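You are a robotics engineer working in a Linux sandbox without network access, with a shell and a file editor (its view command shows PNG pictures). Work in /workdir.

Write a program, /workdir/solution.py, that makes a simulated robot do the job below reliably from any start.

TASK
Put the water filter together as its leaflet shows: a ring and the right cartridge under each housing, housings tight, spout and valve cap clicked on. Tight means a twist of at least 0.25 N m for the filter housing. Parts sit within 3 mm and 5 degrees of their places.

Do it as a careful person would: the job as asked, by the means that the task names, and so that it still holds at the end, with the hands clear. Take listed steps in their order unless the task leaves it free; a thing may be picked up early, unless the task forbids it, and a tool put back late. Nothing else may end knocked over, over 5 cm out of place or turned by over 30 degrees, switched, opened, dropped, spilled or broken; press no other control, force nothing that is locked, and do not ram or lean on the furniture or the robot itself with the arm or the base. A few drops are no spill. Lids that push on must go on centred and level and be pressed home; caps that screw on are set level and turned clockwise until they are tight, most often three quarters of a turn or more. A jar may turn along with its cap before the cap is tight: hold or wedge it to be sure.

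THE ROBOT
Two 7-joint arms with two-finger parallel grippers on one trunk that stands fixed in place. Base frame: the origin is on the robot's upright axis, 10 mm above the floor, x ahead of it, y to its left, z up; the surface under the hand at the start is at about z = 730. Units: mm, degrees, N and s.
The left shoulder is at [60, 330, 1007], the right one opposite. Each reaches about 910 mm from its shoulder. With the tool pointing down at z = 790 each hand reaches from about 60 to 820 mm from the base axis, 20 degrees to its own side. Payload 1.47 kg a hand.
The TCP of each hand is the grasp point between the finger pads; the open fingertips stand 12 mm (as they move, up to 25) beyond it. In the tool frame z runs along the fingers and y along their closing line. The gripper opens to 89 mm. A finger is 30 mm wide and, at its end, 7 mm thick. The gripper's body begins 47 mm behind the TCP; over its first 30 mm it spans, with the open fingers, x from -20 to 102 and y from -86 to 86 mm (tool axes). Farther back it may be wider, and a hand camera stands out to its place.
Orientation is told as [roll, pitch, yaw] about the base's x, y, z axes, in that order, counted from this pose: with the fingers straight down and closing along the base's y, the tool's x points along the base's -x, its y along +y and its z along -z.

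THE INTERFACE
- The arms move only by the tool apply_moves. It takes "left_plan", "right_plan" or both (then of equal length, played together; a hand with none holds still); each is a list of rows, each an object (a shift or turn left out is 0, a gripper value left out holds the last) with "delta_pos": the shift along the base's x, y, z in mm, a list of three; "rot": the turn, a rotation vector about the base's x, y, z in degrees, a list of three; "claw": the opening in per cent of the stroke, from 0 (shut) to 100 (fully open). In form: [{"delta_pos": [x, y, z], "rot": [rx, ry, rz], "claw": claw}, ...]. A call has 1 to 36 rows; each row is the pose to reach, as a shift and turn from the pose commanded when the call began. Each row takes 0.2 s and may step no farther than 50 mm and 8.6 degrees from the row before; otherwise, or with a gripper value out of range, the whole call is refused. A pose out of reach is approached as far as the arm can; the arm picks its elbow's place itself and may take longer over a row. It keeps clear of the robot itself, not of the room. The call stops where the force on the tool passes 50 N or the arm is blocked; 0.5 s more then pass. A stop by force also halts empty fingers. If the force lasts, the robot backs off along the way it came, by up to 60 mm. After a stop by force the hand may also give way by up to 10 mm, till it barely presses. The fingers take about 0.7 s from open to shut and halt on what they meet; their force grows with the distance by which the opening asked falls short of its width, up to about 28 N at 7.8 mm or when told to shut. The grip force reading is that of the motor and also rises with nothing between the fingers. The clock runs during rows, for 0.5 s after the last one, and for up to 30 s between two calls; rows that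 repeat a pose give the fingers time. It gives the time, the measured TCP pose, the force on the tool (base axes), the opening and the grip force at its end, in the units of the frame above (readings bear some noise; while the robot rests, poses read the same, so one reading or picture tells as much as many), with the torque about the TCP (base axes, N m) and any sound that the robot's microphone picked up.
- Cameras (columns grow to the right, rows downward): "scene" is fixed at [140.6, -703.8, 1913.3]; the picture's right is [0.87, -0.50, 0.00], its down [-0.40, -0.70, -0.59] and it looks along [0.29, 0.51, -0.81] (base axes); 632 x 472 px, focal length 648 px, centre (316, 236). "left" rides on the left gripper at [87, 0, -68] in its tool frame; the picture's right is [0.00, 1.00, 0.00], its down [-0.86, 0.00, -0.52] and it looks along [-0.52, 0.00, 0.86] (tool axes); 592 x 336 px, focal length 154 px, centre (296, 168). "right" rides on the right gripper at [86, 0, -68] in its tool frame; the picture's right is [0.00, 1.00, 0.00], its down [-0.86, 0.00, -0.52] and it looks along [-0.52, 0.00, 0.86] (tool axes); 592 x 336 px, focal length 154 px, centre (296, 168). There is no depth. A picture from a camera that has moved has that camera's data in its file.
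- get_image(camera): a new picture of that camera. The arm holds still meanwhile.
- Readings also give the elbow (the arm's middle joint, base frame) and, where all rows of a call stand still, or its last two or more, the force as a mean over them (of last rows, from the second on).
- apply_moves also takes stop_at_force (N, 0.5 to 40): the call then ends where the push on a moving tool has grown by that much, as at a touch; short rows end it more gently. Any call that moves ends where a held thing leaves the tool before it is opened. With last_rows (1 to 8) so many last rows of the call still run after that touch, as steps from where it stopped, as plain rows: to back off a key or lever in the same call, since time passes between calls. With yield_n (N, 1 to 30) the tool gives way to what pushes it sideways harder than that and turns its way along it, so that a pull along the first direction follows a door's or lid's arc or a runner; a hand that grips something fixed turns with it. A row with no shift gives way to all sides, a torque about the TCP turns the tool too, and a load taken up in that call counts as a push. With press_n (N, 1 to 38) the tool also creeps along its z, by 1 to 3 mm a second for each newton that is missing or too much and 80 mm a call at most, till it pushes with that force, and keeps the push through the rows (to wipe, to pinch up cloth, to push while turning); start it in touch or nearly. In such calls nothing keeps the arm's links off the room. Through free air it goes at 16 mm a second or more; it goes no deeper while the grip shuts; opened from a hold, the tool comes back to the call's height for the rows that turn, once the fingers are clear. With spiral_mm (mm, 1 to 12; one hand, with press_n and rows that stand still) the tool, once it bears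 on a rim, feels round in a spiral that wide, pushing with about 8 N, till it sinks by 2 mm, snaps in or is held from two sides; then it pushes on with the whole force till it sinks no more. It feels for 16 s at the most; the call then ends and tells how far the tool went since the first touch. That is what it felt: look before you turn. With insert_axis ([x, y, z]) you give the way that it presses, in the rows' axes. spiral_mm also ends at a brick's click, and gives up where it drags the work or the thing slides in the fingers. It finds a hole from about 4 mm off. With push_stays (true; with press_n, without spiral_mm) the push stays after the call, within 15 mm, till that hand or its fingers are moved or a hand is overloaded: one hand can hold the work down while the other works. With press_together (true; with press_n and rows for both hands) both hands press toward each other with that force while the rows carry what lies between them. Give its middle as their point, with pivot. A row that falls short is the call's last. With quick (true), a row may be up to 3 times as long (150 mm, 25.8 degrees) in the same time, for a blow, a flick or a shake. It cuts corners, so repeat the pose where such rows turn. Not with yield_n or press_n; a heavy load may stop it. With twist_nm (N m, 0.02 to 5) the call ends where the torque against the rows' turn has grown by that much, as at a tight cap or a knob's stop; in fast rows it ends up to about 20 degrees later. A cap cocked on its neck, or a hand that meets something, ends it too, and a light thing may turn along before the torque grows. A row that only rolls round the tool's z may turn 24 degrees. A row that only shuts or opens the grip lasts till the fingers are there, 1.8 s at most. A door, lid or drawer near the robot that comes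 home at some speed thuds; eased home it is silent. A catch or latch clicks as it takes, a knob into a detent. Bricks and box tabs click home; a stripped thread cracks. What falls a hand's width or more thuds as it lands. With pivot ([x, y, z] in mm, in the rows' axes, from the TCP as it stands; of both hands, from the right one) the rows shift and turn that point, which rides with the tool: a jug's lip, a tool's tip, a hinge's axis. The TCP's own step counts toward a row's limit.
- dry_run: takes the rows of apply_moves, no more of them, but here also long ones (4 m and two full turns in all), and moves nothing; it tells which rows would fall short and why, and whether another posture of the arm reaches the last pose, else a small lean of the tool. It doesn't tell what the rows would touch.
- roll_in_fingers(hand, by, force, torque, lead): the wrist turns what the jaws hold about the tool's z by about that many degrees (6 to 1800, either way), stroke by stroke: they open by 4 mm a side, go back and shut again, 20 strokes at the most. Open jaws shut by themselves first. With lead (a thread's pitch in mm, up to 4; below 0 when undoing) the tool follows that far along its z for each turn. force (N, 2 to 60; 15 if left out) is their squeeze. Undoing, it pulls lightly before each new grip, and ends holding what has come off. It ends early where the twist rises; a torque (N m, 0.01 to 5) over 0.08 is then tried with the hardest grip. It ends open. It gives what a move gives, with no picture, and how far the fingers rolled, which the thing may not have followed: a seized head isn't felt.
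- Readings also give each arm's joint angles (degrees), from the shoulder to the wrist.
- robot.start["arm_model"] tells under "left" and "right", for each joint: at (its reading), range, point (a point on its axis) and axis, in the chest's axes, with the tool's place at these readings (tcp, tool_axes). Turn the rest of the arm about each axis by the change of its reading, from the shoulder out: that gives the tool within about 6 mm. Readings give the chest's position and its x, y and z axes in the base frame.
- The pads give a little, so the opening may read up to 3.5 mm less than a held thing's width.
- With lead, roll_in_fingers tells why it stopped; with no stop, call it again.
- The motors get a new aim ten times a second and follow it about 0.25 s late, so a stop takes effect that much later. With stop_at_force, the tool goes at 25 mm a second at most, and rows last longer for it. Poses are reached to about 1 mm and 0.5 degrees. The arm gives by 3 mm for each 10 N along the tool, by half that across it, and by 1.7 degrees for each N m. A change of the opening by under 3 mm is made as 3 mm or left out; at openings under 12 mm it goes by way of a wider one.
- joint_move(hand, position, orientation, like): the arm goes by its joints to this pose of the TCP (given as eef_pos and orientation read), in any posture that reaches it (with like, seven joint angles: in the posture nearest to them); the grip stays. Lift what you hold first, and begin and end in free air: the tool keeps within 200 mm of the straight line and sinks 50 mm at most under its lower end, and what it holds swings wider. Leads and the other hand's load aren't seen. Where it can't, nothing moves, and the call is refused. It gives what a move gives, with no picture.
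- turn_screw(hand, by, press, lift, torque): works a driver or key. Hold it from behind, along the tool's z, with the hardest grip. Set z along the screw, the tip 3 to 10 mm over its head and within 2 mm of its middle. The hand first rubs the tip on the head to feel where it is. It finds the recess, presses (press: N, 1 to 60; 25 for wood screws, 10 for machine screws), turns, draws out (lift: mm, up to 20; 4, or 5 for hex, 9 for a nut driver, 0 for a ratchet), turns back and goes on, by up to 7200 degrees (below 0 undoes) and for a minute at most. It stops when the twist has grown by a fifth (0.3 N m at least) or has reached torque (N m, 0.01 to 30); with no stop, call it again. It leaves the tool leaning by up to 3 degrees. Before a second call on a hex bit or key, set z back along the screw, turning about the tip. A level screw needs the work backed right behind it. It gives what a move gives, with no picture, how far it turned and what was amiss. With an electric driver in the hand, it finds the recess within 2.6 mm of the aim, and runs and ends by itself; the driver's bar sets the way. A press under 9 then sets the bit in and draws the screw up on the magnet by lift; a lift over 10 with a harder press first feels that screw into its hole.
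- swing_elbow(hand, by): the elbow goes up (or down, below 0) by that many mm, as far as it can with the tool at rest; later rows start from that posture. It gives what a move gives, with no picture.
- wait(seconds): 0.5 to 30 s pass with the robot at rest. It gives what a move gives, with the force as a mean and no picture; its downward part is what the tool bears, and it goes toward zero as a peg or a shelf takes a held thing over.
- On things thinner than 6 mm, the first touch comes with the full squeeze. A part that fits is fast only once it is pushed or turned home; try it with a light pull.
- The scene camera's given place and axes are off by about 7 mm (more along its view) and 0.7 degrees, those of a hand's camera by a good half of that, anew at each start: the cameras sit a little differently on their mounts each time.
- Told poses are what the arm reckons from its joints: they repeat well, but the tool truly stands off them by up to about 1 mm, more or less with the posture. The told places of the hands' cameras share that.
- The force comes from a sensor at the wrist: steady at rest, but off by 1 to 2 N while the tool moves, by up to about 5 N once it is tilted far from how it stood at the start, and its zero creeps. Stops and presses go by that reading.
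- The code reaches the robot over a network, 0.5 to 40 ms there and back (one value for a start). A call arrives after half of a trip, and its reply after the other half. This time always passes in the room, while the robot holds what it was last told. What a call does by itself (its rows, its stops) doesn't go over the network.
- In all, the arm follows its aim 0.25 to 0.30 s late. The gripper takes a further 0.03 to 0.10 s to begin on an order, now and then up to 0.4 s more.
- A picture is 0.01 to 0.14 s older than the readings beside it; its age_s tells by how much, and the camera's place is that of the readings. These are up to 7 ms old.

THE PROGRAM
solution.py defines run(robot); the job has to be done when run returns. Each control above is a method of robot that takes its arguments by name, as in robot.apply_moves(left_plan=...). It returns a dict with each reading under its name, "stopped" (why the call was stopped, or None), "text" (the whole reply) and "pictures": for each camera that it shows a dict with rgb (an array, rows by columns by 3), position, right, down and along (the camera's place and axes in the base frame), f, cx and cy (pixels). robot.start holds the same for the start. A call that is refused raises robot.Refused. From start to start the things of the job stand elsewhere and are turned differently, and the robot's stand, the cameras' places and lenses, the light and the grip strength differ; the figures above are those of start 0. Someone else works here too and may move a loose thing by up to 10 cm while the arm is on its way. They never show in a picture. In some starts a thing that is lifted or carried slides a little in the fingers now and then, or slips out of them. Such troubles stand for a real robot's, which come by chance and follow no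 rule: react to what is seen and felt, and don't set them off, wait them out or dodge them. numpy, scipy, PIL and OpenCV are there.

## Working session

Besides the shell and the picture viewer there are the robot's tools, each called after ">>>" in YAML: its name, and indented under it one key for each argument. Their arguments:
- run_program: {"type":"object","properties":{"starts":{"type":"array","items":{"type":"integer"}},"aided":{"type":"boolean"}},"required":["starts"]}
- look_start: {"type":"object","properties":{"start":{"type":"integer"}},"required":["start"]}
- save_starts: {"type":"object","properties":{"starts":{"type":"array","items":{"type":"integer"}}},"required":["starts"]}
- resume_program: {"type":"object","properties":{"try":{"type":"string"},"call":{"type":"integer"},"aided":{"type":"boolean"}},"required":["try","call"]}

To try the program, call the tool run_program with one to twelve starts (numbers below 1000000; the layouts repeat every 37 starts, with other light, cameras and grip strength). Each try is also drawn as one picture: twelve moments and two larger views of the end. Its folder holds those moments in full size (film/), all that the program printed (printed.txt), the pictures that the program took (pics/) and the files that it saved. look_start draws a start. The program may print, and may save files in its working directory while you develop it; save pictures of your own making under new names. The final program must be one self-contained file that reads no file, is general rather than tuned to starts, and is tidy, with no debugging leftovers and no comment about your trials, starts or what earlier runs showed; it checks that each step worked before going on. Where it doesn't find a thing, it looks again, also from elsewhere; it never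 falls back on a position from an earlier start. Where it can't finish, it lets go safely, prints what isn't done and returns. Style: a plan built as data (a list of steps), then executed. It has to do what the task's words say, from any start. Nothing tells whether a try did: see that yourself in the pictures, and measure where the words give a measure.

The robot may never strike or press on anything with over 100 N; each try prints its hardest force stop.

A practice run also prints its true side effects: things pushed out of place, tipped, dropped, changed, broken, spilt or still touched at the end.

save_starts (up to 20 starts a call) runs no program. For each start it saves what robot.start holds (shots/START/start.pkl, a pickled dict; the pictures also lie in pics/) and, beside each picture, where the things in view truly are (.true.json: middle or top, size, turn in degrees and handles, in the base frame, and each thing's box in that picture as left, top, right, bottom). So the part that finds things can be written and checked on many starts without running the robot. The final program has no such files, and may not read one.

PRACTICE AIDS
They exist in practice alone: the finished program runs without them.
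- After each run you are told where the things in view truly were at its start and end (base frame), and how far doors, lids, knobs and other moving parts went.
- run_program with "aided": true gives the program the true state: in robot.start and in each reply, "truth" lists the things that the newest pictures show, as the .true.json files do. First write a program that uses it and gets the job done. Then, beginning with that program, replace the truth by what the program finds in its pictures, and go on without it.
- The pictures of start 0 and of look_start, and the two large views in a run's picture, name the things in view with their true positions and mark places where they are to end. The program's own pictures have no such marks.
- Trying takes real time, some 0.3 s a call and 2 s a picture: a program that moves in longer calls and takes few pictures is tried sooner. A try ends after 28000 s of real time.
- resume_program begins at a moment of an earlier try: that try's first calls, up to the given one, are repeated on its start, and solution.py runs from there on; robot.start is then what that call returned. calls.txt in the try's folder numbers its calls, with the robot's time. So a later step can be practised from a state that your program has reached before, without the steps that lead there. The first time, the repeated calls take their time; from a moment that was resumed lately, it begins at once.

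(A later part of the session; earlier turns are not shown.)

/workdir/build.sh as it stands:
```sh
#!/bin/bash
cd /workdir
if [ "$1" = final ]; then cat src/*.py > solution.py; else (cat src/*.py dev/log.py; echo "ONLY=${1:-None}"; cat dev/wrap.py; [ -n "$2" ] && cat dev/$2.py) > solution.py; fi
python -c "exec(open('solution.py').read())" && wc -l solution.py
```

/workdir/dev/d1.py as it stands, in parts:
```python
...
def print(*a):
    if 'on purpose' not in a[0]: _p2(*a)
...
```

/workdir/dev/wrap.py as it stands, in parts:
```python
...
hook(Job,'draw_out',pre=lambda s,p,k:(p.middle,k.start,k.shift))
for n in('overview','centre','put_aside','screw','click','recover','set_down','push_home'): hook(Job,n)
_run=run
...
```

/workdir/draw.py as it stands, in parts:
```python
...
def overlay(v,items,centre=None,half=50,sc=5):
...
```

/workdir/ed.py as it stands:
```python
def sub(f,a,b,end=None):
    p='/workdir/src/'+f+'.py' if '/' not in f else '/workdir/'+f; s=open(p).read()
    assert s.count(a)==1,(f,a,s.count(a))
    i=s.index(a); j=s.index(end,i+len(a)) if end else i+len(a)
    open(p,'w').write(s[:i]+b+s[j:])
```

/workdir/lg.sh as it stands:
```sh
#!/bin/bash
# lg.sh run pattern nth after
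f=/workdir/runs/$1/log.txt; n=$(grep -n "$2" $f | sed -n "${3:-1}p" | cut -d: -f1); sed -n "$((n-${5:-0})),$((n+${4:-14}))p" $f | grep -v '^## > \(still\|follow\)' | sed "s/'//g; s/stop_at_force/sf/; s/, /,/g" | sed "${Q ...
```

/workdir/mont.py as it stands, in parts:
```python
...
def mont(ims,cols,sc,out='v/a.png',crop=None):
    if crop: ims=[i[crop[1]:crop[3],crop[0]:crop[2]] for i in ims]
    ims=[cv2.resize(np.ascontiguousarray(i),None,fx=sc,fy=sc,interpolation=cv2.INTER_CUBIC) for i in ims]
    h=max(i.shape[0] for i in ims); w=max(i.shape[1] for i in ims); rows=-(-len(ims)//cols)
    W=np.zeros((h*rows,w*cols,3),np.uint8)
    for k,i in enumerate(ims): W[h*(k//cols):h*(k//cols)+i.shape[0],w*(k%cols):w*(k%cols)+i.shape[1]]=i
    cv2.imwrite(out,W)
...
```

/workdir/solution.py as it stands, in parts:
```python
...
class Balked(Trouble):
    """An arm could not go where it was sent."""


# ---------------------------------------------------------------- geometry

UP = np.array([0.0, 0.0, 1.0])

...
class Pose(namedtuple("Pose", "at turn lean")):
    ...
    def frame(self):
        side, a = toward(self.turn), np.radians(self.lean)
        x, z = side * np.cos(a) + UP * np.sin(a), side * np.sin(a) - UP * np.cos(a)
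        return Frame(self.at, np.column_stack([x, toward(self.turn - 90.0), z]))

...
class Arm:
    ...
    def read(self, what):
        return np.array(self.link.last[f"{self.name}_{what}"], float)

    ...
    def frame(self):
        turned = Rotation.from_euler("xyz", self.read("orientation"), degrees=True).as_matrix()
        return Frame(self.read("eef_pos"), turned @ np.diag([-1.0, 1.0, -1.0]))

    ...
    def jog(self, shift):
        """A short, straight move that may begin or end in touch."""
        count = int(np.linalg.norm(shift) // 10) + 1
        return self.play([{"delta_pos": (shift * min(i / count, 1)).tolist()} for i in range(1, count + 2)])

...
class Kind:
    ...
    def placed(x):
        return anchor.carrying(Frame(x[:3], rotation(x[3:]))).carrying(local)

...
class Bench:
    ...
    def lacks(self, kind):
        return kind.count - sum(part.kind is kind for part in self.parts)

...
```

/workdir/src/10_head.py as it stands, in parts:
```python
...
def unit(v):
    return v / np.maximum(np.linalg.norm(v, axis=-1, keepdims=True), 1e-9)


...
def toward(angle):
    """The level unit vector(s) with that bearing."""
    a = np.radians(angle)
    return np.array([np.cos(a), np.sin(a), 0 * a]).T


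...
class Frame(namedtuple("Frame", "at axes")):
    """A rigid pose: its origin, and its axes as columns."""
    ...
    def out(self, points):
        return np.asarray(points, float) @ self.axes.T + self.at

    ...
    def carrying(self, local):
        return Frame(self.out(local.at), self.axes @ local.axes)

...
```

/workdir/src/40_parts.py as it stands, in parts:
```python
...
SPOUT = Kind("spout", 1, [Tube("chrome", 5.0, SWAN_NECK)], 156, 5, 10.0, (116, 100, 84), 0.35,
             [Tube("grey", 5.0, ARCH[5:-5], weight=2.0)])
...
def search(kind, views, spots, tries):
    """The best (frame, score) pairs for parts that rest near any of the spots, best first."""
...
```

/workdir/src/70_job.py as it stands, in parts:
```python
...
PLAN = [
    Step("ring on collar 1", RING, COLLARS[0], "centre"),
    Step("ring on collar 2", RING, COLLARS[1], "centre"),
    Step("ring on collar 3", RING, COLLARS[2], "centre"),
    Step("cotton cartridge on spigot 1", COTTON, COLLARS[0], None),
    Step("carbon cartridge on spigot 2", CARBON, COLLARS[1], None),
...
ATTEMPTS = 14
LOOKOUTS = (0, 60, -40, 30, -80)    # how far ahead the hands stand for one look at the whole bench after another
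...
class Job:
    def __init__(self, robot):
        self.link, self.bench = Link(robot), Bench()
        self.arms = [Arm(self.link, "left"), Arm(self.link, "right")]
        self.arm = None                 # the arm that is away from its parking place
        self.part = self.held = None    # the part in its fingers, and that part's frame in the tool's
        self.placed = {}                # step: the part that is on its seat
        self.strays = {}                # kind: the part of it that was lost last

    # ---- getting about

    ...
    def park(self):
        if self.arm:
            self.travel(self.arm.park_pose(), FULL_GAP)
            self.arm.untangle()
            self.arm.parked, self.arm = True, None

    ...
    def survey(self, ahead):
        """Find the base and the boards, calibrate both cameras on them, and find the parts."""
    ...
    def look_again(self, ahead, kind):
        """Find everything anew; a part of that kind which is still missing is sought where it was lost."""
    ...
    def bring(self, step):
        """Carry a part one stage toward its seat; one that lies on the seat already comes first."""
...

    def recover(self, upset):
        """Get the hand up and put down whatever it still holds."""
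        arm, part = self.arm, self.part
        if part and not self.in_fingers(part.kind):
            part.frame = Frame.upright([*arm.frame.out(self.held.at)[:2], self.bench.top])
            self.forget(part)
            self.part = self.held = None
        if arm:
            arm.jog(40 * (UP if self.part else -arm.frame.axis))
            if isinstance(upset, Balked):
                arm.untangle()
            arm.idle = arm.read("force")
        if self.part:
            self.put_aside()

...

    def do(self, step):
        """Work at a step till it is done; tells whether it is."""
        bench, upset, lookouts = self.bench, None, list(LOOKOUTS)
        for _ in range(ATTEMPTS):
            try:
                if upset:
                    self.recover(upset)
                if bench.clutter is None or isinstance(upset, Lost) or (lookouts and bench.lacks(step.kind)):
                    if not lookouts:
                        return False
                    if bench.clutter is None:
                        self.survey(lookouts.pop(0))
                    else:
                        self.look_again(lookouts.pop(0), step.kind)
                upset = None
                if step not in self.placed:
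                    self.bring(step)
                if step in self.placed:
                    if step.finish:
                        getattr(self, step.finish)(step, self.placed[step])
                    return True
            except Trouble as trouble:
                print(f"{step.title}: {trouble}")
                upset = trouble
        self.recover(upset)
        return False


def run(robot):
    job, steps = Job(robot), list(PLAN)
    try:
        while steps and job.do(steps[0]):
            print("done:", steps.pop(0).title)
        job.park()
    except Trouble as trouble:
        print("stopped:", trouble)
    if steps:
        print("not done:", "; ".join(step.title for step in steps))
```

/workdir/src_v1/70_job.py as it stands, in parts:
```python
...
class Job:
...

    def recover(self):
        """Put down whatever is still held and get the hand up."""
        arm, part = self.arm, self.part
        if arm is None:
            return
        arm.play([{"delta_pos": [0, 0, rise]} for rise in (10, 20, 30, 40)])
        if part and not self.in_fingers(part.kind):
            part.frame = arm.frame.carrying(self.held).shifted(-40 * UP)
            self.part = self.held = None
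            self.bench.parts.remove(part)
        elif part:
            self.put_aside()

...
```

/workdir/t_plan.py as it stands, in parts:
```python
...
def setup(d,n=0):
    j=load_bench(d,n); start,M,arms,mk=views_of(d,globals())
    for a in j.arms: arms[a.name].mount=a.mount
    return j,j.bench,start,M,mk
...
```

```bash
cd /workdir && W=210 ./lg.sh 025_start58 '< follow_base' 13 14 0; echo; W=210 ./lg.sh 025_start49 '> pick spout' 1 70 0
```

```text
## < follow_base (([ 479.6,-138.8, 773.6]),49.8,share 1.00,[([479.0,-139.0,774.0],50.0)])
223 t495 r 2  -> [458.3,-165.4,914.8] [-0.3,0.2,-150.0] F[0.0,-0.3,-0.2] Tz0.01 g66.5/0.0 
224 t497 r 11 {sf: 5.0} -> [457.5,-164.4,870.0] [0.3,0.1,-150.0] F[0.5,-0.3,0.1] Tz0.01 g66.5/0.0 
225 t557 roll_ r 0 {by: 1080,force: 40,torque: 0.42,lead: 3} -> [455.0,-162.5,866.0] [-0.1,-0.5,-157.8] F[0.3,-0.5,0.0] Tz0.01 g64.8/0.0 [fingers rolled: 725.0,strokes: 7,stopped: the twist at the wrist rose to
226 t559 r 6  -> [455.2,-161.7,924.5] [-0.1,-0.5,-157.8] F[0.1,-0.3,-0.3] Tz0.01 g64.8/0.0 
227 t560 r 3  -> [455.4,-161.9,934.8] [-0.1,-0.5,-157.8] F[0.0,-0.4,0.0] Tz0.0 g64.8/0.0 
## PRINT done: housing 2 screwed tight
## > pick housing [657.8 164.5 801.6] ease 15.1 left lean 0/-0 roll 0/44 goal [512.5 -99.8 787.9]
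228 t564 r 15  -> [369.4,-440.4,1037.3] [0.4,24.9,-179.6] F[0.1,-0.1,-0.2] Tz0.01 g88.7/0.0 
229 t565 joint r 0  -> [369.5,-440.2,1037.2] [0.3,24.9,-179.6] F[-0.2,-0.2,0.0] Tz0.02 g88.7/0.0 
230 t570 l 19  -> [657.3,164.1,890.8] [0.2,-0.1,165.0] F[0.6,0.2,1.4] Tz0.02 g66.8/0.0 
231 pic left #53
## < still_there (True,0.77,ERR [ 0.8 -0.9 -0.4] tilt 0.0/0)
232 t571 l 2  -> [658.2,164.3,876.5] [-0.1,0.1,165.0] F[0.5,0.4,0.9] Tz0.01 g66.8/0.1 

## > pick spout [ 720.8 -468.4  830.3] ease 13.1 right lean 0/-1 roll 13/-143 goal [605.4  22.6 779.3]
264 t651 r 21  -> [719.6,-468.6,949.3] [-0.4,0.0,-178.8] F[0.6,0.5,-1.2] Tz0.0 g49.2/0.1 
265 pic right #47
## < still_there (True,0.78,ERR [-1.1 -0.2  1. ] tilt 1.5/1)
266 t652 r 2  -> [722.5,-466.0,936.1] [0.1,-0.1,-179.3] F[0.6,0.4,-1.0] Tz0.0 g24.4/0.1 
267 t655 r 15 {sf: 4.0} -> [720.9,-465.4,867.7] [0.3,0.2,-178.8] F[0.6,0.2,-1.4] Tz0.01 g24.4/0.0 
268 t657 r 1  -> [720.9,-465.2,867.8] [0.2,0.2,-178.8] F[0.7,0.4,-1.3] Tz0.01 g10.0/27.1 
269 t659 r 7 {sf: 7.0} -> [720.6,-465.7,895.4] [-0.3,0.4,-178.8] F[0.6,0.3,-1.4] Tz0.0 g10.0/27.5 
## < pick (([  1.2,  0. ,115.5]),([ -0.2, -0. ,-57.3]))
## > insert 
270 t665 r 26  -> [605.4,23.2,948.6] [0.1,-0.4,71.1] F[0.7,0.2,-1.2] Tz0.0 g10.0/27.3 
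## > sight_load None
271 pic right #48
## < sight_load (([  1.2,  0. ,115.5]),([ -0.2, -0. ,-57.3]),,ERR [-1.1  2.3  1.2] tilt 0.2/0)
## < follow_base (([ 586.2,-111.9, 772.3]),70.8,share 0.98,[([587.0,-114.0,771.0],71.0)])
272 t667 r 7 {sf: 4.0} -> [606.7,24.6,918.2] [0.1,-0.4,71.2] F[1.0,0.4,-1.4] Tz0.0 g10.0/27.5 
273 t668 r 1 {sf: 4.0} -> [606.9,24.8,914.9] [0.1,-0.4,71.2] F[1.1,0.5,-1.5] Tz0.01 g10.0/27.9 
## > sink 
274 t670 r 9 {sf: 4.0} -> [607.0,24.6,893.4] [0.1,-0.5,71.1] F[0.8,0.1,-0.5] Tz0.01 g10.0/27.9 
## < sink (np.True_,foot 33.6)
## > is_socketed 
275 t671 r 2  -> [606.8,24.7,895.2] [0.1,-0.4,71.2] F[0.6,0.5,-1.6] Tz0.0 g10.0/27.9 
276 t672 r 2  -> [604.7,25.4,895.1] [-0.8,-0.3,70.9] F[4.5,0.5,-2.3] Tz0.01 g10.0/28.0 
277 t673 r 2  -> [608.1,24.6,894.8] [0.5,-0.1,71.1] F[-1.7,1.3,-0.9] Tz0.0 g10.0/27.7 
278 t674 r 2  -> [606.6,24.9,895.4] [-0.1,-0.1,71.0] F[1.0,0.3,-1.9] Tz0.0 g10.0/28.1 
279 t675 r 2  -> [606.6,24.8,893.9] [-0.1,-0.2,71.0] F[0.9,0.4,-0.6] Tz0.0 g10.0/28.0 
## < is_socketed True
## < insert foot 34.1
## > push_home 
280 t676 r 2  -> [606.8,24.7,893.6] [0.0,-0.3,71.0] F[-0.7,-1.2,2.8] Tz0.01 g10.0/27.9 
281 t677 r 2  -> [606.7,24.4,893.1] [-0.2,-0.6,71.0] F[-0.4,-1.3,5.1] Tz0.01 g10.0/27.8 
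282 t678 r 2  -> [606.9,24.2,892.9] [-0.1,-0.7,71.0] F[-0.8,-2.0,7.7] Tz0.01 g10.0/27.7 
283 t679 r 2  -> [606.9,24.1,892.9] [-0.1,-0.7,71.0] F[-1.9,-2.5,10.5] Tz0.0 g10.0/28.2 
284 t680 r 2  -> [606.9,24.0,892.8] [-0.2,-0.7,71.0] F[-2.0,-2.0,13.9] Tz-0.01 g10.0/28.3 
285 t681 r 2  -> [606.8,24.0,892.8] [-0.3,-0.7,71.0] F[-1.2,-2.4,16.2] Tz0.01 g10.0/27.7 
286 t682 r 2  -> [606.7,24.0,892.7] [-0.3,-0.8,71.0] F[-0.9,-1.7,19.7] Tz0.0 g10.0/27.6 
287 t682 r 2  -> [606.8,24.0,892.7] [-0.3,-0.8,71.0] F[-1.9,-2.3,22.3] Tz0.0 g10.0/28.3 
288 t684 r 2  -> [606.7,24.0,892.6] [-0.4,-0.9,71.0] F[-2.0,-1.8,25.7] Tz0.01 g10.0/27.0 
289 t684 r 2  -> [606.4,23.7,891.0] [-0.4,-1.2,70.9] F[-2.7,-3.8,26.6] Tz0.0 g10.0/27.7 [heard: snap]
290 t686 r 2  -> [606.3,23.6,891.0] [-0.4,-1.2,70.9] F[4.1,2.0,15.6] Tz-0.03 g10.0/27.8 
291 t686 r 2  -> [606.4,23.6,891.0] [-0.3,-1.2,70.9] F[5.6,3.6,5.5] Tz-0.04 g10.0/28.2 
292 t687 r 2  -> [606.4,23.7,891.0] [-0.2,-1.1,70.9] F[6.1,3.5,1.9] Tz-0.01 g10.0/27.6 
293 t688 r 2  -> [606.4,23.7,891.0] [-0.2,-0.9,71.0] F[3.8,2.4,1.7] Tz-0.02 g10.0/28.2 
294 t689 r 2  -> [606.5,23.8,891.0] [-0.1,-0.7,71.0] F[3.0,2.8,-0.5] Tz-0.02 g10.0/28.1 
295 t690 r 2  -> [606.5,23.8,891.0] [-0.1,-0.6,71.0] F[1.9,2.1,0.4] Tz0.0 g10.0/28.1 
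296 t691 r 2  -> [606.5,23.8,891.0] [0.0,-0.5,71.0] F[2.4,2.8,-0.6] Tz0.0 g10.0/27.8 
297 t692 r 2  -> [606.6,23.9,891.0] [0.0,-0.4,71.0] F[0.4,0.6,-0.7] Tz0.01 g10.0/27.8 
298 t693 r 1  -> [606.6,24.0,890.9] [0.0,0.1,71.0] F[0.6,0.4,-1.0] Tz0.0 g18.8/0.1 
299 t695 r 8  -> [606.7,24.1,975.2] [-0.1,-0.1,71.1] F[0.6,0.3,-1.2] Tz-0.01 g18.8/0.2 
## > click 
## PRINT done: spout clicked on
300 t700 r 21  -> [369.5,-440.2,1037.0] [-0.2,24.9,-179.9] F[1.2,0.3,-1.2] Tz0.01 g88.4/0.1 
301 t702 joint r 0  -> [370.0,-440.0,1037.0] [0.1,24.9,179.9] F[0.8,0.4,-0.8] Tz0.01 g88.4/0.0 
```

```bash
cd /workdir && cat t_sy.py; grep -h "roll_" runs/025_start58/log.txt | cut -c1-420; python - <<'E'
import glob,re
for d in sorted(glob.glob('runs/02[0-5]_*')):
    try: L=[l for l in open(d+'/log.txt') if '< follow_base' in l]
    except: continue
    v=[]
    for l in L:
        m=re.search(r"array\(\[\s*([-\d.]+)\s*,\s*([-\d.]+)\s*,.*?\]\), '([-\d.]+)'",l); v.append(tuple(map(float,m.groups())))
    if len(v)>10: print(d[5:], '%.1f mm %.1f deg'%(((v[-1][0]-v[6][0])**2+(v[-1][1]-v[6][1])**2)**.5, v[-1][2]-v[6][2]),end=' | ')
E
```

```text
import sys,glob,pickle,numpy as np,re
for f in sorted(sum([glob.glob(f'runs/{a}*/meta.pkl') for a in sys.argv[1:]],[])):
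    _,M=pickle.load(open(f,'rb')); o=[]; on=False; pic=0
    for l in open(f.replace('meta.pkl','log.txt')):
        if ' pic ' in l: pic=int(l.split('#')[1])
        if '> pick' in l:
            on='spout' in l
            if on: o.append(re.search(r'lean \S*',l)[0])
        if on and ('< still_there' in l or '< sight_load' in l):
            T={t['name']:t for t in M[pic]['truth']}; s=T.get('swan-neck spout'); b=T.get('filter base')
            o.append(re.search(r'ERR \[.*?\]',l)[0][4:] if 'ERR' in l else '')
            if 'sight' in l and s and b: o.append('dyaw %d tilt %d'%((s['yaw']-b['yaw']+180)%360-180,s['tilt']))
    if o: print(f.split('/')[1],*o)
204 t457 roll_ r 0 {'by': 1080, 'force': 40, 'torque': 0.42, 'lead': 3} -> [401.8, -229.1, 864.6] [0.2, -0.2, 66.5] F[0.1, -0.1, -0.1] Tz0.02 g64.8/0.1 q[-36, -20, 52, 148, 22, 47, 113] ['fingers rolled: 689.0', 'strokes: 6', 'stopped: the twist at the wrist rose to the torque asked for']
225 t557 roll_ r 0 {'by': 1080, 'force': 40, 'torque': 0.42, 'lead': 3} -> [455.0, -162.5, 866.0] [-0.1, -0.5, -157.8] F[0.3, -0.5, 0.0] Tz0.01 g64.8/0.0 q[-73, -9, 96, 134, 12, 47, -8] ['fingers rolled: 725.0', 'strokes: 7', 'stopped: the twist at the wrist rose to the torque asked for']
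247 t660 roll_ l 0 {'by': 1080, 'force': 40, 'torque': 0.42, 'lead': 3} -> [507.1, -100.3, 865.6] [0.0, -0.8, 148.3] F[0.3, 0.3, 1.3] Tz0.01 g66.8/0.1 q[30, 37, 18, 84, -12, 62, 19] ['fingers rolled: 715.0', 'strokes: 7', 'stopped: the twist at the wrist rose to the torque asked for']
020_start9 0.1 mm 0.0 deg | 021_start5 0.5 mm 0.1 deg | 021_start9 0.3 mm 0.0 deg | 023_start37 1.3 mm -0.4 deg | 023_start41 1.5 mm 0.2 deg | 023_start46 1.7 mm -0.4 deg | 023_start48 1.1 mm -0.3 deg | 023_start54 3.6 mm -1.3 deg | 023_start61 3.4 mm -0.8 deg | 023_start64 0.7 mm -0.1 deg | 023_start66 5.9 mm -2.2 deg | 023_start69 0.4 mm 0.1 deg | 023_start72 3.4 mm -1.0 deg | 024_start38 3.2 mm -0.9 deg | 024_start39 2.8 mm -0.9 deg | 024_start40 1.4 mm -0.1 deg | 025_start42 2.7 mm -0.8 deg | 025_start43 2.6 mm -2.6 deg | 025_start45 2.6 mm -1.6 deg | 025_start47 2.4 mm -0.6 deg | 025_start49 4.0 mm -1.1 deg | 025_start51 1.1 mm 0.1 deg | 025_start53 2.2 mm -0.4 deg | 025_start55 0.6 mm -0.3 deg | 025_start57 2.3 mm -0.4 deg | 025_start58 8.2 mm -2.3 deg | 025_start63 3.0 mm 1.3 deg | 
```

```bash
cd /workdir && ls runs/025_start49 runs/025_start49/pics | head -80 | tr '\n' ' '; cat lib.py | head -80
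```

```text
runs/025_start49: bench40.pkl calls.txt film film.png log.txt meta.pkl pics printed.txt solution.py  runs/025_start49/pics: 000_left.json 000_left.png 000_right.json 000_right.png 000_scene.json 000_scene.png 010_left.json 010_left.png 013_left.json 013_left.png 015_left.json 015_left.png 020_right.json 020_right.png 022_right.json 022_right.png 024_right.json 024_right.png 028_right.json 028_right.png 030_right.json 030_right.png 033_right.json 033_right.png 035_right.json 035_right.png 042_left.json 042_left.png 045_left.json 045_left.png 047_left.json 047_left.png 050_left.json 050_left.png 056_right.json 056_right.png 063_right.json 063_right.png 071_right.json 071_right.png 074_right.json 074_right.png 076_right.json 076_right.png 083_right.json 083_right.png 091_right.json 091_right.png 094_right.json 094_right.png 096_right.json 096_right.png 103_right.json 103_right.png 105_right.json 105_right.png 108_right.json 108_right.png 115_right.json 115_right.png 122_right.json 122_right.png 125_right.json 125_right.png 127_right.json 127_right.png 134_right.json 134_right.png import glob
exec(''.join(open(f).read() for f in sorted(glob.glob('/workdir/src/*.py'))))
np.set_printoptions(precision=2,suppress=True,linewidth=170)
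```

```bash
cd /workdir && python - <<'E'
import cv2,glob,re,numpy as np
ims=[]
for r in ['025_start49','025_start42','025_start58','025_start55']:
    on=False;n=None
    for l in open(f'runs/{r}/log.txt'):
        if ' pic ' in l: p=l.split()
        if '> pick' in l: on='spout' in l
        if on and '< sight_load' in l: n=p
    ims.append(cv2.imread(f'runs/{r}/pics/{int(n[0]):03d}_{n[2]}.png'))
cv2.imwrite('v/sp_hand.png',np.vstack([np.hstack(ims[:2]),np.hstack(ims[2:])]))
E
cat t_hand.py | head -40
```

```text
from t_plan import *; from draw import *; from mont import mont
def edge_score(kind,ats,axes,view,margin):
    total=count=0.
    for shape in kind.features:
        eyes=np.einsum("ni,nij->nj",view.camera().at-ats,axes); points,normals,counts=shape.outline(eyes)
        apart=margin+1.3*np.linalg.norm(eyes[:,None]-points,axis=-1,keepdims=True)/view.focal
        px=[view.project((points+k*apart*normals)@axes.transpose(0,2,1)+ats[:,None]) for k in (-2.5,-1,1,2.5)]
        L=np.array([np.log(view.sample('rgb',p)+12) for p in px]); a,e,c=ramp(np.linalg.norm(np.diff(L,axis=0),axis=-1),.05,.35)
        w=counts*view.sample('open',px[1])*view.sample('open',px[2])
        col=view.sample(shape.colour,px[1])-0.7*view.sample(shape.colour,px[2])
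        d=np.linalg.norm(px[1]-np.roll(px[1],1,1),axis=-1); d=np.minimum(d,np.roll(d,-1,1))
        total+=(w*d*(0.6*(e-0.5*np.maximum(a,c))+0.4*col-0.15)).sum(1)*shape.weight
    return total/200
import lib
def hyp(kind,view,held):
    believed=view.tool.carrying(held); closing=view.tool.axes[:,1]; across=unit(np.cross(closing,believed.axis))
    grip=Frame(view.tool.at,np.column_stack([across,closing,np.cross(across,closing)]))
    local=believed.seen_from(grip)
    seeds=[grip.carrying(Frame(-slide*UP,rotation([0,t,0]))).carrying(local) for slide in np.arange(0,0.55*kind.height,4) for t in range(-60,61,6)]
    old=lib.agreement; lib.agreement=lambda k,a,x,v,m:edge_score(k,a,x,v[0],m*.6)
    f,s=climb(kind,seeds,[view],[3,0.3,3,0,4,0],grip)
    f0,s0=climb(kind,[believed],[view],[.25,.25,.25,0,.2,0],grip)
    lib.agreement=old
    return believed,f,s,f0,s0,grip
for d in sys.argv[1:]:
    j,b,start,M,mk=setup(d.split('/')[-1]); o=[]
    for m in M:
        if 'held' in m and 'ring' not in m['held'][0] and 'spout' not in m['held'][0]:
            v=mk(m); k=KIND[m['held'][0]]; B,f,s,f0,s0,g=hyp(k,v,Frame(*m['held'][1]))
            t=min((t for t in m['truth'] if t['name']==m['held'][0]),key=lambda t:np.linalg.norm(t['centre']-B.out(k.middle)))
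            e=[np.linalg.norm(t['centre']-x.out(k.middle)) for x in (B,f)]
            o.append('%s %.2f%+.2f %.0f>%.0f%s'%(k.name[:3],s0,s-s0,*e,'*' if e[0]>4 else ''))
    print(d[-7:],' | '.join(o))[ WARN:0@0.007] global loadsave.cpp:275 findDecoder imread_('runs/025_start49/pics/271_right.png'): can't open/read file: check file path/integrity
[ WARN:0@0.007] global loadsave.cpp:275 findDecoder imread_('runs/025_start42/pics/264_right.png'): can't open/read file: check file path/integrity
[ WARN:0@0.008] global loadsave.cpp:275 findDecoder imread_('runs/025_start58/pics/315_right.png'): can't open/read file: check file path/integrity
Traceback (most recent call last):
  File "<stdin>", line 10, in <module>
ValueError: all the input arrays must have same number of dimensions, but the array at index 0 has 1 dimension(s) and the array at index 1 has 3 dimension(s)
```

View /workdir/v/sp_hand.png

```text
The path /workdir/v/sp_hand.png does not exist. Please provide a valid path.
```

```bash
cd /workdir && sed -n 1,30p t_plan.py; cat draw.py mont.py; ls runs/025_start49/pics | tail -4
```

```text
from lib import *; from data import *
import time,sys
exec(open('dev/wrap.py').read().split('\n')[0]); KIND={v:k for k,v in NAMES.items()}
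def load_bench(d,n=0):
    B=pickle.load(open(sorted(glob.glob(f'runs/{d}/bench*.pkl'),key=lambda f:int(f.split('bench')[1][:-4]))[n],'rb')); start,_=pickle.load(open(f'runs/{d}/meta.pkl','rb'))
    j=Job(FakeRobot(start)); b=j.bench
    b.top,b.base,b.boards,b.spots,b.clutter,b.clearings=B['top'],Frame(*B['base']),[Frame(*x) for x in B['boards']],B['spots'],B['clutter'],B['clearings']
    for n,f,s in B['parts']: b.parts.append(Part(KIND[n],Frame(*f),[])); b.parts[-1].seated=s
    for a in j.arms: a.mount=B['mounts'][a.name]
    return j
def simulate(j):
    b=j.bench; out=[]
    for step in PLAN:
        dp=DEPTHS[step.kind]; goal=j.seat(step,dp.rest)
        for k in range(4):
            options=[]
            for part in sorted(b.loose(step.kind),key=lambda p:p.frame.tilt):
                if part.frame.tilt<45 or not options:
                    c=next_carry(b,j.arms,part,goal,dp.hover-dp.rest); options+=[(c,part)] if c else []
            if not options: out.append(step.kind.name[:3]+' FAIL'); break
            c,part=max(options,key=lambda o:o[0].ease)
            out.append('%s %s%.0f%s %.0f'%(step.kind.name[:3],c.arm.name[0].upper(),c.pick.lean,'' if c.goal is goal else '>%.0f%s'%(c.place.lean,'rest' if c.goal.tilt<1 else 'LIE'),c.ease)+(' psi%.0f h%.0f'%(wrap(part.frame.yaw-c.pick.turn),part.frame.into(c.pick.at)[2]) if step.kind is SPOUT else ''))
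            part.frame=c.goal
            if c.goal is goal: part.frame=j.seat(step,dp.home); part.seated=True; break
    return out
if __name__=='__main__':
    for d in sys.argv[1:]:
        d=d.split('/')[-1]; t=time.time(); j=load_bench(d); o=simulate(j); print(d[4:],len(j.bench.parts),'%.0fs'%(time.time()-t),'|'.join(o),flush=True)
def setup(d,n=0):
    j=load_bench(d,n); start,M,arms,mk=views_of(d,globals())
import cv2,numpy as np
def overlay(v,items,centre=None,half=50,sc=5):
    im=cv2.resize(np.clip(v.rgb,0,255).astype(np.uint8)[...,::-1],None,fx=sc,fy=sc,interpolation=cv2.INTER_CUBIC)
    for shapes,f in items:
        for sh in shapes:
            p,n,c=(a[0] for a in sh.outline(f.into(v.camera().at)[None]))
            for q in v.project(f.out(p[c])): cv2.circle(im,tuple(int(x) for x in np.clip((q+.5)*sc,-1e4,1e4)),1,(0,255,255),-1)
    if centre is None: return im
    u,w=((v.project(centre)+.5)*sc).astype(int); h=half*sc
    im=cv2.copyMakeBorder(im,h,h,h,h,0); u=np.clip(u,0,im.shape[1]-2*h); w=np.clip(w,0,im.shape[0]-2*h)
    return im[w:w+2*h,u:u+2*h]
import sys,pickle,cv2,numpy as np
def load(f):
    return pickle.load(open(f,'rb'))['rgb'][...,::-1] if f.endswith('pkl') else cv2.imread(f)
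def mont(ims,cols,sc,out='v/a.png',crop=None):
    if crop: ims=[i[crop[1]:crop[3],crop[0]:crop[2]] for i in ims]
    ims=[cv2.resize(np.ascontiguousarray(i),None,fx=sc,fy=sc,interpolation=cv2.INTER_CUBIC) for i in ims]
    h=max(i.shape[0] for i in ims); w=max(i.shape[1] for i in ims); rows=-(-len(ims)//cols)
    W=np.zeros((h*rows,w*cols,3),np.uint8)
    for k,i in enumerate(ims): W[h*(k//cols):h*(k//cols)+i.shape[0],w*(k%cols):w*(k%cols)+i.shape[1]]=i
    cv2.imwrite(out,W)
if __name__=='__main__':
    a=sys.argv[1:]; crop=None
    if a[2].count(',')==3: crop=list(map(int,a.pop(2).split(',')))
    mont([load(f) for f in a[2:]],int(a[0]),float(a[1]),crop=crop)
303_right.json
303_right.png
309_right.json
309_right.png
```

```bash
cd /workdir && export OMP_NUM_THREADS=1 && sed -n 30,40p t_plan.py; cat data.py; cat > t_sh.py <<'E'
from t_plan import *; from draw import *; from mont import mont
ims=[]
for d in sys.argv[1:]:
    j,b,start,M,mk=setup(d)
    m=[m for m in M if 'held' in m and 'spout' in m['held'][0]][-1]
    v=mk(m); f=v.tool.carrying(Frame(*m['held'][1]))
    ims.append(overlay(v,[(SPOUT.shapes,f)],sc=2))
mont(ims,2,1,crop=(250,0,950,672))
E
python t_sh.py 025_start49 025_start42 025_start58 025_start55
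```

```text
    j=load_bench(d,n); start,M,arms,mk=views_of(d,globals())
    for a in j.arms: arms[a.name].mount=a.mount
    return j,j.bench,start,M,mk
def true_base(T,top=None):
    t=[t for t in T if 'base' in t['name']][0]; f=Frame.upright(t['centre'],t['yaw']); return Frame(f.out([-34,0,-28]),f.axes)
import pickle,cv2,glob,numpy as np
def load_run(d):
    start,meta=pickle.load(open(f'runs/{d}/meta.pkl','rb'))
    fs=sorted(f for f in glob.glob(f'runs/{d}/pics/*.png') if '/000_' not in f)
    fs.sort(key=lambda f:int(f.split('/')[-1].split('_')[0]))
    fs=fs[len(fs)-len(meta):]
    for m,f in zip(meta,fs):
        assert m['cam'] in f
        m['pic']['rgb']=cv2.imread(f)[...,::-1].copy(); m['file']=f
    if not meta[-1]['read']:
        import re; last={}; by={m['n']:m for m in meta}
        for l in open(f'runs/{d}/log.txt'):
            q=re.search(r' ([lr]) \d+ .*-> (\[.*?\]) (\[.*?\]) F.* g([\d.]+)/',l)
            if q: h={'l':'left','r':'right'}[q[1]]; last.update({h+'_eef_pos':eval(q[2]),h+'_orientation':eval(q[3]),h+'_finger_gap':float(q[4])})
            if int(l.split()[0]) in by: by[int(l.split()[0])]['read']=dict(last)
    return start,meta
class FakeRobot:
    def __init__(s,start): s.start=start
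def views_of(d,G,tags=None):
    start,M=load_run(d); link=G['Link'](FakeRobot(start)); arms={n:G['Arm'](link,n) for n in('left','right')}
    def mk(m):
        link.last={**link.last,**m['read']}; v=G['View'](arms[m['cam']],m['pic']); v.tag=m['tag']; v.truth=m['truth']; v.raw=m['pic']['rgb']; return v
    return start,M,arms,mkTraceback (most recent call last):
  File "/workdir/t_sh.py", line 5, in <module>
    m=[m for m in M if 'held' in m and 'spout' in m['held'][0]][-1]
      ~~~~~~~~~~~~~~~~~~~~~~~~~~~~~~~~~~~~~~~~~~~~~~~~~~~~~~~~~^^^^
IndexError: list index out of range
```

View /workdir/v/a.png

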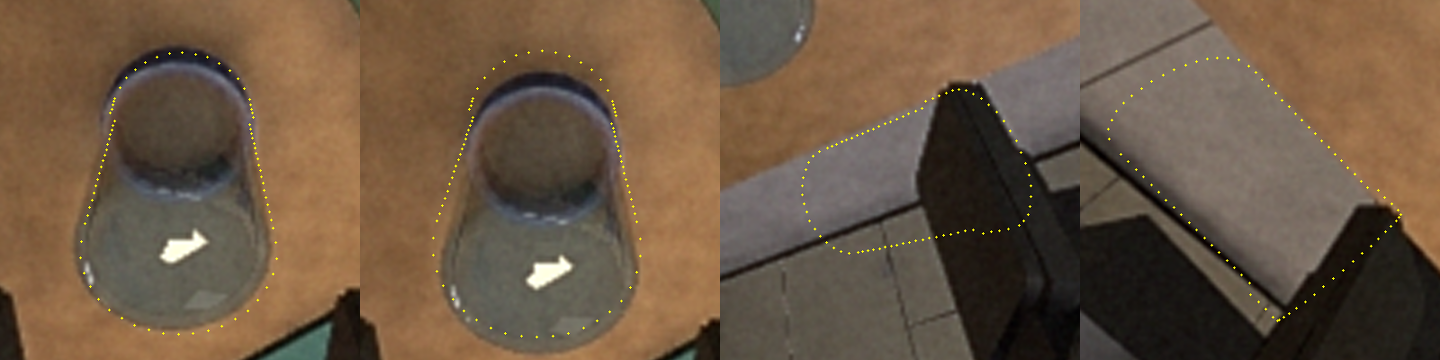

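```bash
cd /workdir && export OMP_NUM_THREADS=1 && cat > t_sh.py <<'E'
from t_plan import *; from draw import *; from mont import mont
import re
def cases(d):
    j,b,start,M,mk=setup(d); on=False
    for l in open(f'runs/{d}/log.txt'):
        if ' pic ' in l: pic=int(l.split('#')[1])
        if '> pick' in l: on='spout' in l
        if '< follow_base' in l: yaw=float(re.search(r"'([-\d.]+)'",l)[1])
        if on and '< sight_load' in l:
            at,ax=[np.array(eval(x)) for x in re.findall(r'array\((\[.*?\])\)',l)[:2]]; last=(pic,at,unit(ax),yaw)
    pic,at,ax,yaw=last
    v=mk(M[pic]); z=v.tool.axes@ax; y=unit(np.cross(z,toward(yaw))); f=Frame(v.tool.out(at),np.column_stack([np.cross(y,z),y,z]))
    return v,f
if __name__=='__main__':
    ims=[]
    for d in sys.argv[1:]:
        v,f=cases(d); ims.append(overlay(v,[(SPOUT.shapes,f)],sc=2))
    mont(ims,3,1,crop=(340,0,840,672))
E
python t_sh.py 025_start49 025_start42 025_start58 025_start55 025_start43 025_start63
```

```text
(no output)
```

View /workdir/v/a.png

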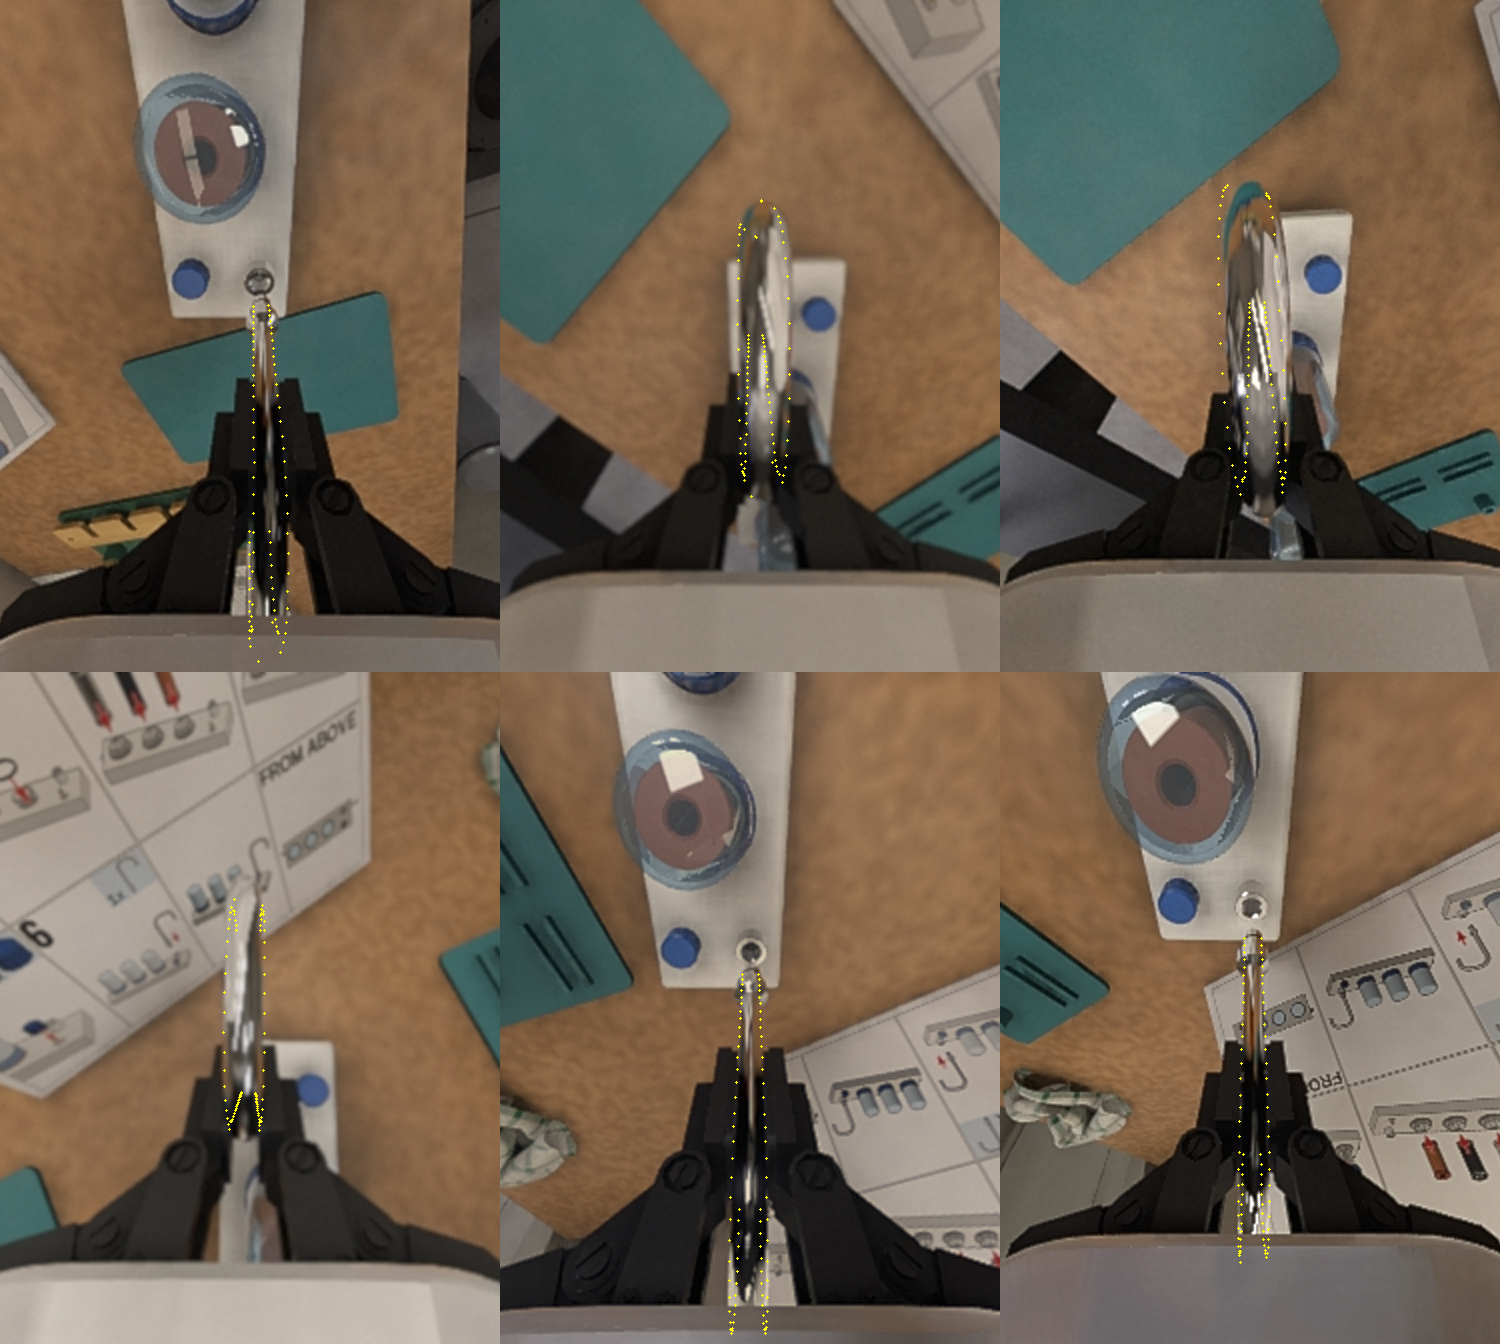

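```bash
cd /workdir && export OMP_NUM_THREADS=1 && for r in 012 013 014 015 016 017 018 019 020 021 023 024; do python t_sy.py $r 2>/dev/null | sed 's/\[[^]]*\]//g; s/  */ /g; s/start//; s/tilt/t/g; s/lean //g'; done | tr '\n' '|'
```

```text
012_17 20/19 dyaw -80 t 1 10/10 dyaw 1 t 0|012_18 42/42 dyaw 1 t 1|012_21 -15/-16 dyaw -1 t 0|012_26 -15/-16 dyaw -1 t 0|012_36 -42/-42 dyaw 0 t 2|013_1 0/-1 -15/-15 dyaw 98 t 92 42/-52 dyaw 39 t 2 10/10 dyaw 10 t 1|013_5 42/42 10/14 dyaw 68 t 88 -30/64 dyaw -67 t 1 dyaw -65 t 2 dyaw -62 t 2 0/-0 dyaw 1 t 1|014_12 0/-1 dyaw 0 t 1 dyaw 4 t 5 0/0 10/47 42/-40 -30/65 10/44 10/43 dyaw 101 t 62 30/36 dyaw 76 t 87 20/29 dyaw 80 t 83 20/27 dyaw 79 t 86 30/60 dyaw 114 t 63 42/45 dyaw 109 t 89|014_13 0/-1 dyaw -1 t 1|014_14 0/-1 dyaw 0 t 0|014_15 0/-1 0/-1 dyaw 0 t 0|014_16 0/-1 dyaw -2 t 4 dyaw 1 t 7 0/0 0/1 |014_19 0/-1 0/-1 0/-1 0/-1 dyaw 0 t 0|014_20 42/42 dyaw -1 t 1|015_12 0/-1 dyaw 0 t 2 dyaw 0 t 2|015_19 0/-1 dyaw 1 t 2 dyaw 1 t 2|015_22 0/-1 dyaw -1 t 5 dyaw -1 t 5|015_23 0/-1 dyaw -1 t 3 dyaw 0 t 3|015_25 0/-1 dyaw 1 t 5 dyaw 0 t 5|018_0 0/-1 30/35 dyaw 76 t 103 0/29 dyaw 94 t 64 30/-50 dyaw 102 t 12 dyaw 102 t 12 10/11 55/-35 -42/60 -42/63 -42/63 -42/63 -42/63 |018_11 0/-1 -15/-15 dyaw 76 t 90 0/1 -30/51 dyaw 57 t 43 dyaw 58 t 43 dyaw 37 t 74 30/-63 dyaw -3 t 2|018_29 0/-1 20/43 20/49 0/-1 dyaw -97 t 91 20/-65 dyaw 70 t 7 dyaw 70 t 7 dyaw 90 t 75 -30/64 dyaw 97 t 2 0/1 dyaw 1 t 0|018_31 0/-1 0/-5 -15/-15 dyaw -83 t 95 30/-56 30/-59 dyaw 16 t 3 dyaw 17 t 2|018_5 42/42 42/42 42/42 42/42 42/42 42/42 42/42 42/42 42/42 42/42 42/42 42/42 42/42 42/42|018_7 0/-1 60/-31 dyaw -1 t 2 dyaw -1 t 2|018_8 0/-1 0/-1 55/-42 dyaw 29 t 1 0/-1 dyaw -1 t 1|020_28 0/-1 0/-40 dyaw -103 t 56 30/-62 dyaw -117 t 2 dyaw -116 t 2 0/1 dyaw 0 t 0|020_30 0/-1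 -15/-15 -15/-13 -15/-14 -15/-15 -15/-14 -15/14 dyaw -123 t 57 -30/60 dyaw 59 t 3 dyaw 59 t 3 0/1 dyaw 1 t 1|020_5 42/42 0/1 0/1 0/1 0/1 0/1 0/1 0/1 0/1 0/1 0/1 0/1 0/1 0/1 |021_21 -30/-31 42/-58 dyaw -17 t 2 dyaw -17 t 2 0/1 0/1 dyaw 1 t 1|021_5 42/42 42/-55 dyaw 134 t 4 dyaw 134 t 3 0/-1 dyaw -1 t 1|021_9 42/42 42/42 dyaw 108 t 59 -30/60 dyaw 6 t 2 dyaw 5 t 2 10/11 dyaw 0 t 1|023_37 0/-1 dyaw 0 t 1|023_41 20/19 dyaw 0 t 1|023_46 42/42 dyaw -4 t 1|023_48 0/-1 dyaw 1 t 0|023_54 20/19 dyaw -81 t 1 dyaw -81 t 0 10/11 dyaw 0 t 1|023_61 0/-1 dyaw 0 t 0|023_64 0/-1 dyaw -1 t 1|023_66 0/-1 dyaw 1 t 1|023_69 0/-1 dyaw -2 t 0|023_72 20/19 dyaw 100 t 1 30/31 dyaw 0 t 2|024_38 0/-1 dyaw 0 t 0|024_39 42/42 dyaw -3 t 1 10/11 dyaw 0 t 1|024_40 0/-1 dyaw -1 t 1|
```

```bash
cd /workdir && cat ed.py && cat > e1.py <<'E'
from ed import sub
sub('70_job', '''        self.strays = {}                # kind: the part of it that was lost last
''', '''        self.strays = {}                # kind: the part of it that was lost last
        self.upset = None               # what has gone wrong and is yet to be recovered from
''')
sub('70_job', '''    def recover(self, upset):
        """Get the hand up and put down whatever it still holds."""
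''', '''    def recover(self):
        """After an upset, get the hand up and put down whatever it still holds."""
''')
sub('70_job', '''        if arm:
            arm.jog(40 * (UP if self.part else -arm.frame.axis))
            if isinstance(upset, Balked):
''', '''        if arm and self.upset:
            arm.jog(40 * (UP if self.part else -arm.frame.axis))
            if isinstance(self.upset, Balked):
''')
s=open('src/70_job.py').read()
i=s.index('    def do(self, step):')
s=s[:i]+'''    def do(self, step):
        """Work at a step till it is done; tells whether it is."""
        bench, lookouts = self.bench, list(LOOKOUTS)
        for _ in range(ATTEMPTS):
            try:
                self.recover()
                if bench.clutter is None or isinstance(self.upset, Lost) or (lookouts and bench.lacks(step.kind)):
                    if not lookouts:
                        break
                    if bench.clutter is None:
                        self.survey(lookouts.pop(0))
                    else:
                        self.look_again(lookouts.pop(0), step.kind)
                self.upset = None
                if step not in self.placed:
                    self.bring(step)
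                if step in self.placed:
                    if step.finish:
                        getattr(self, step.finish)(step, self.placed[step])
                    return True
            except UPSETS as upset:
                print(f"{step.title}: {upset}")
                self.upset = upset
        return False

    def withdraw(self):
        """Let go of anything that is still held, and park the hand."""
        for _ in range(3):
            try:
                self.recover()
                self.park()
                return
            except UPSETS as upset:
                print(f"parking: {upset}")
                self.upset = upset


def run(robot):
    job, steps = Job(robot), list(PLAN)
    while steps and job.do(steps[0]):
        print("done:", steps.pop(0).title)
    job.withdraw()
    if steps:
        print("not done:", "; ".join(step.title for step in steps))
'''
open('src/70_job.py','w').write(s)
sub('10_head', '''    """An arm could not go where it was sent."""

''', '''    """An arm could not go where it was sent."""


UPSETS = (Trouble, ValueError)  # a fit that has nothing to work on raises the latter

''')
E
python e1.py && ./build.sh final && awk 'length>120{print FILENAME": "FNR}' solution.py; python -m pyflakes solution.py 2>&1 | head; python - <<'E'
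import ast,re,collections
src=open('/workdir/solution.py').read(); t=ast.parse(src)
names=set()
for n in ast.walk(t):
    if isinstance(n,(ast.FunctionDef,ast.ClassDef)): names.add(n.name)
    if isinstance(n,ast.Name) and isinstance(n.ctx,ast.Store): names.add(n.id)
    if isinstance(n,ast.Attribute) and isinstance(n.ctx,ast.Store): names.add(n.attr)
    if isinstance(n,ast.alias): names.add(n.asname or n.name)
c=collections.Counter(re.findall(r'\w+',src))
print([n for n in names if c[n]<2])
for f in ast.walk(t):
    if isinstance(f,ast.FunctionDef):
        st={n.id for n in ast.walk(f) if isinstance(n,ast.Name) and isinstance(n.ctx,ast.Store)}|{a.arg for a in f.args.args}
        ld={n.id for n in ast.walk(f) if isinstance(n,ast.Name) and isinstance(n.ctx,ast.Load)}
        if st-ld-{'_','self'}: print(f.name,st-ld-{'_','self'})
E
./build.sh
```

```text
def sub(f,a,b,end=None):
    p='/workdir/src/'+f+'.py' if '/' not in f else '/workdir/'+f; s=open(p).read()
    assert s.count(a)==1,(f,a,s.count(a))
    i=s.index(a); j=s.index(end,i+len(a)) if end else i+len(a)
    open(p,'w').write(s[:i]+b+s[j:])
2048 solution.py
python3.13: No module named pyflakes
['CAMERA', 'run']
screw {'step'}
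2126 solution.py
```

```bash
cd /workdir && sed -i '/^CAMERA = /d' src/20_arm.py && sed -i "s/'screw','click','recover',/'screw','click',/" dev/wrap.py && ./build.sh
```

```text
2125 solution.py
```

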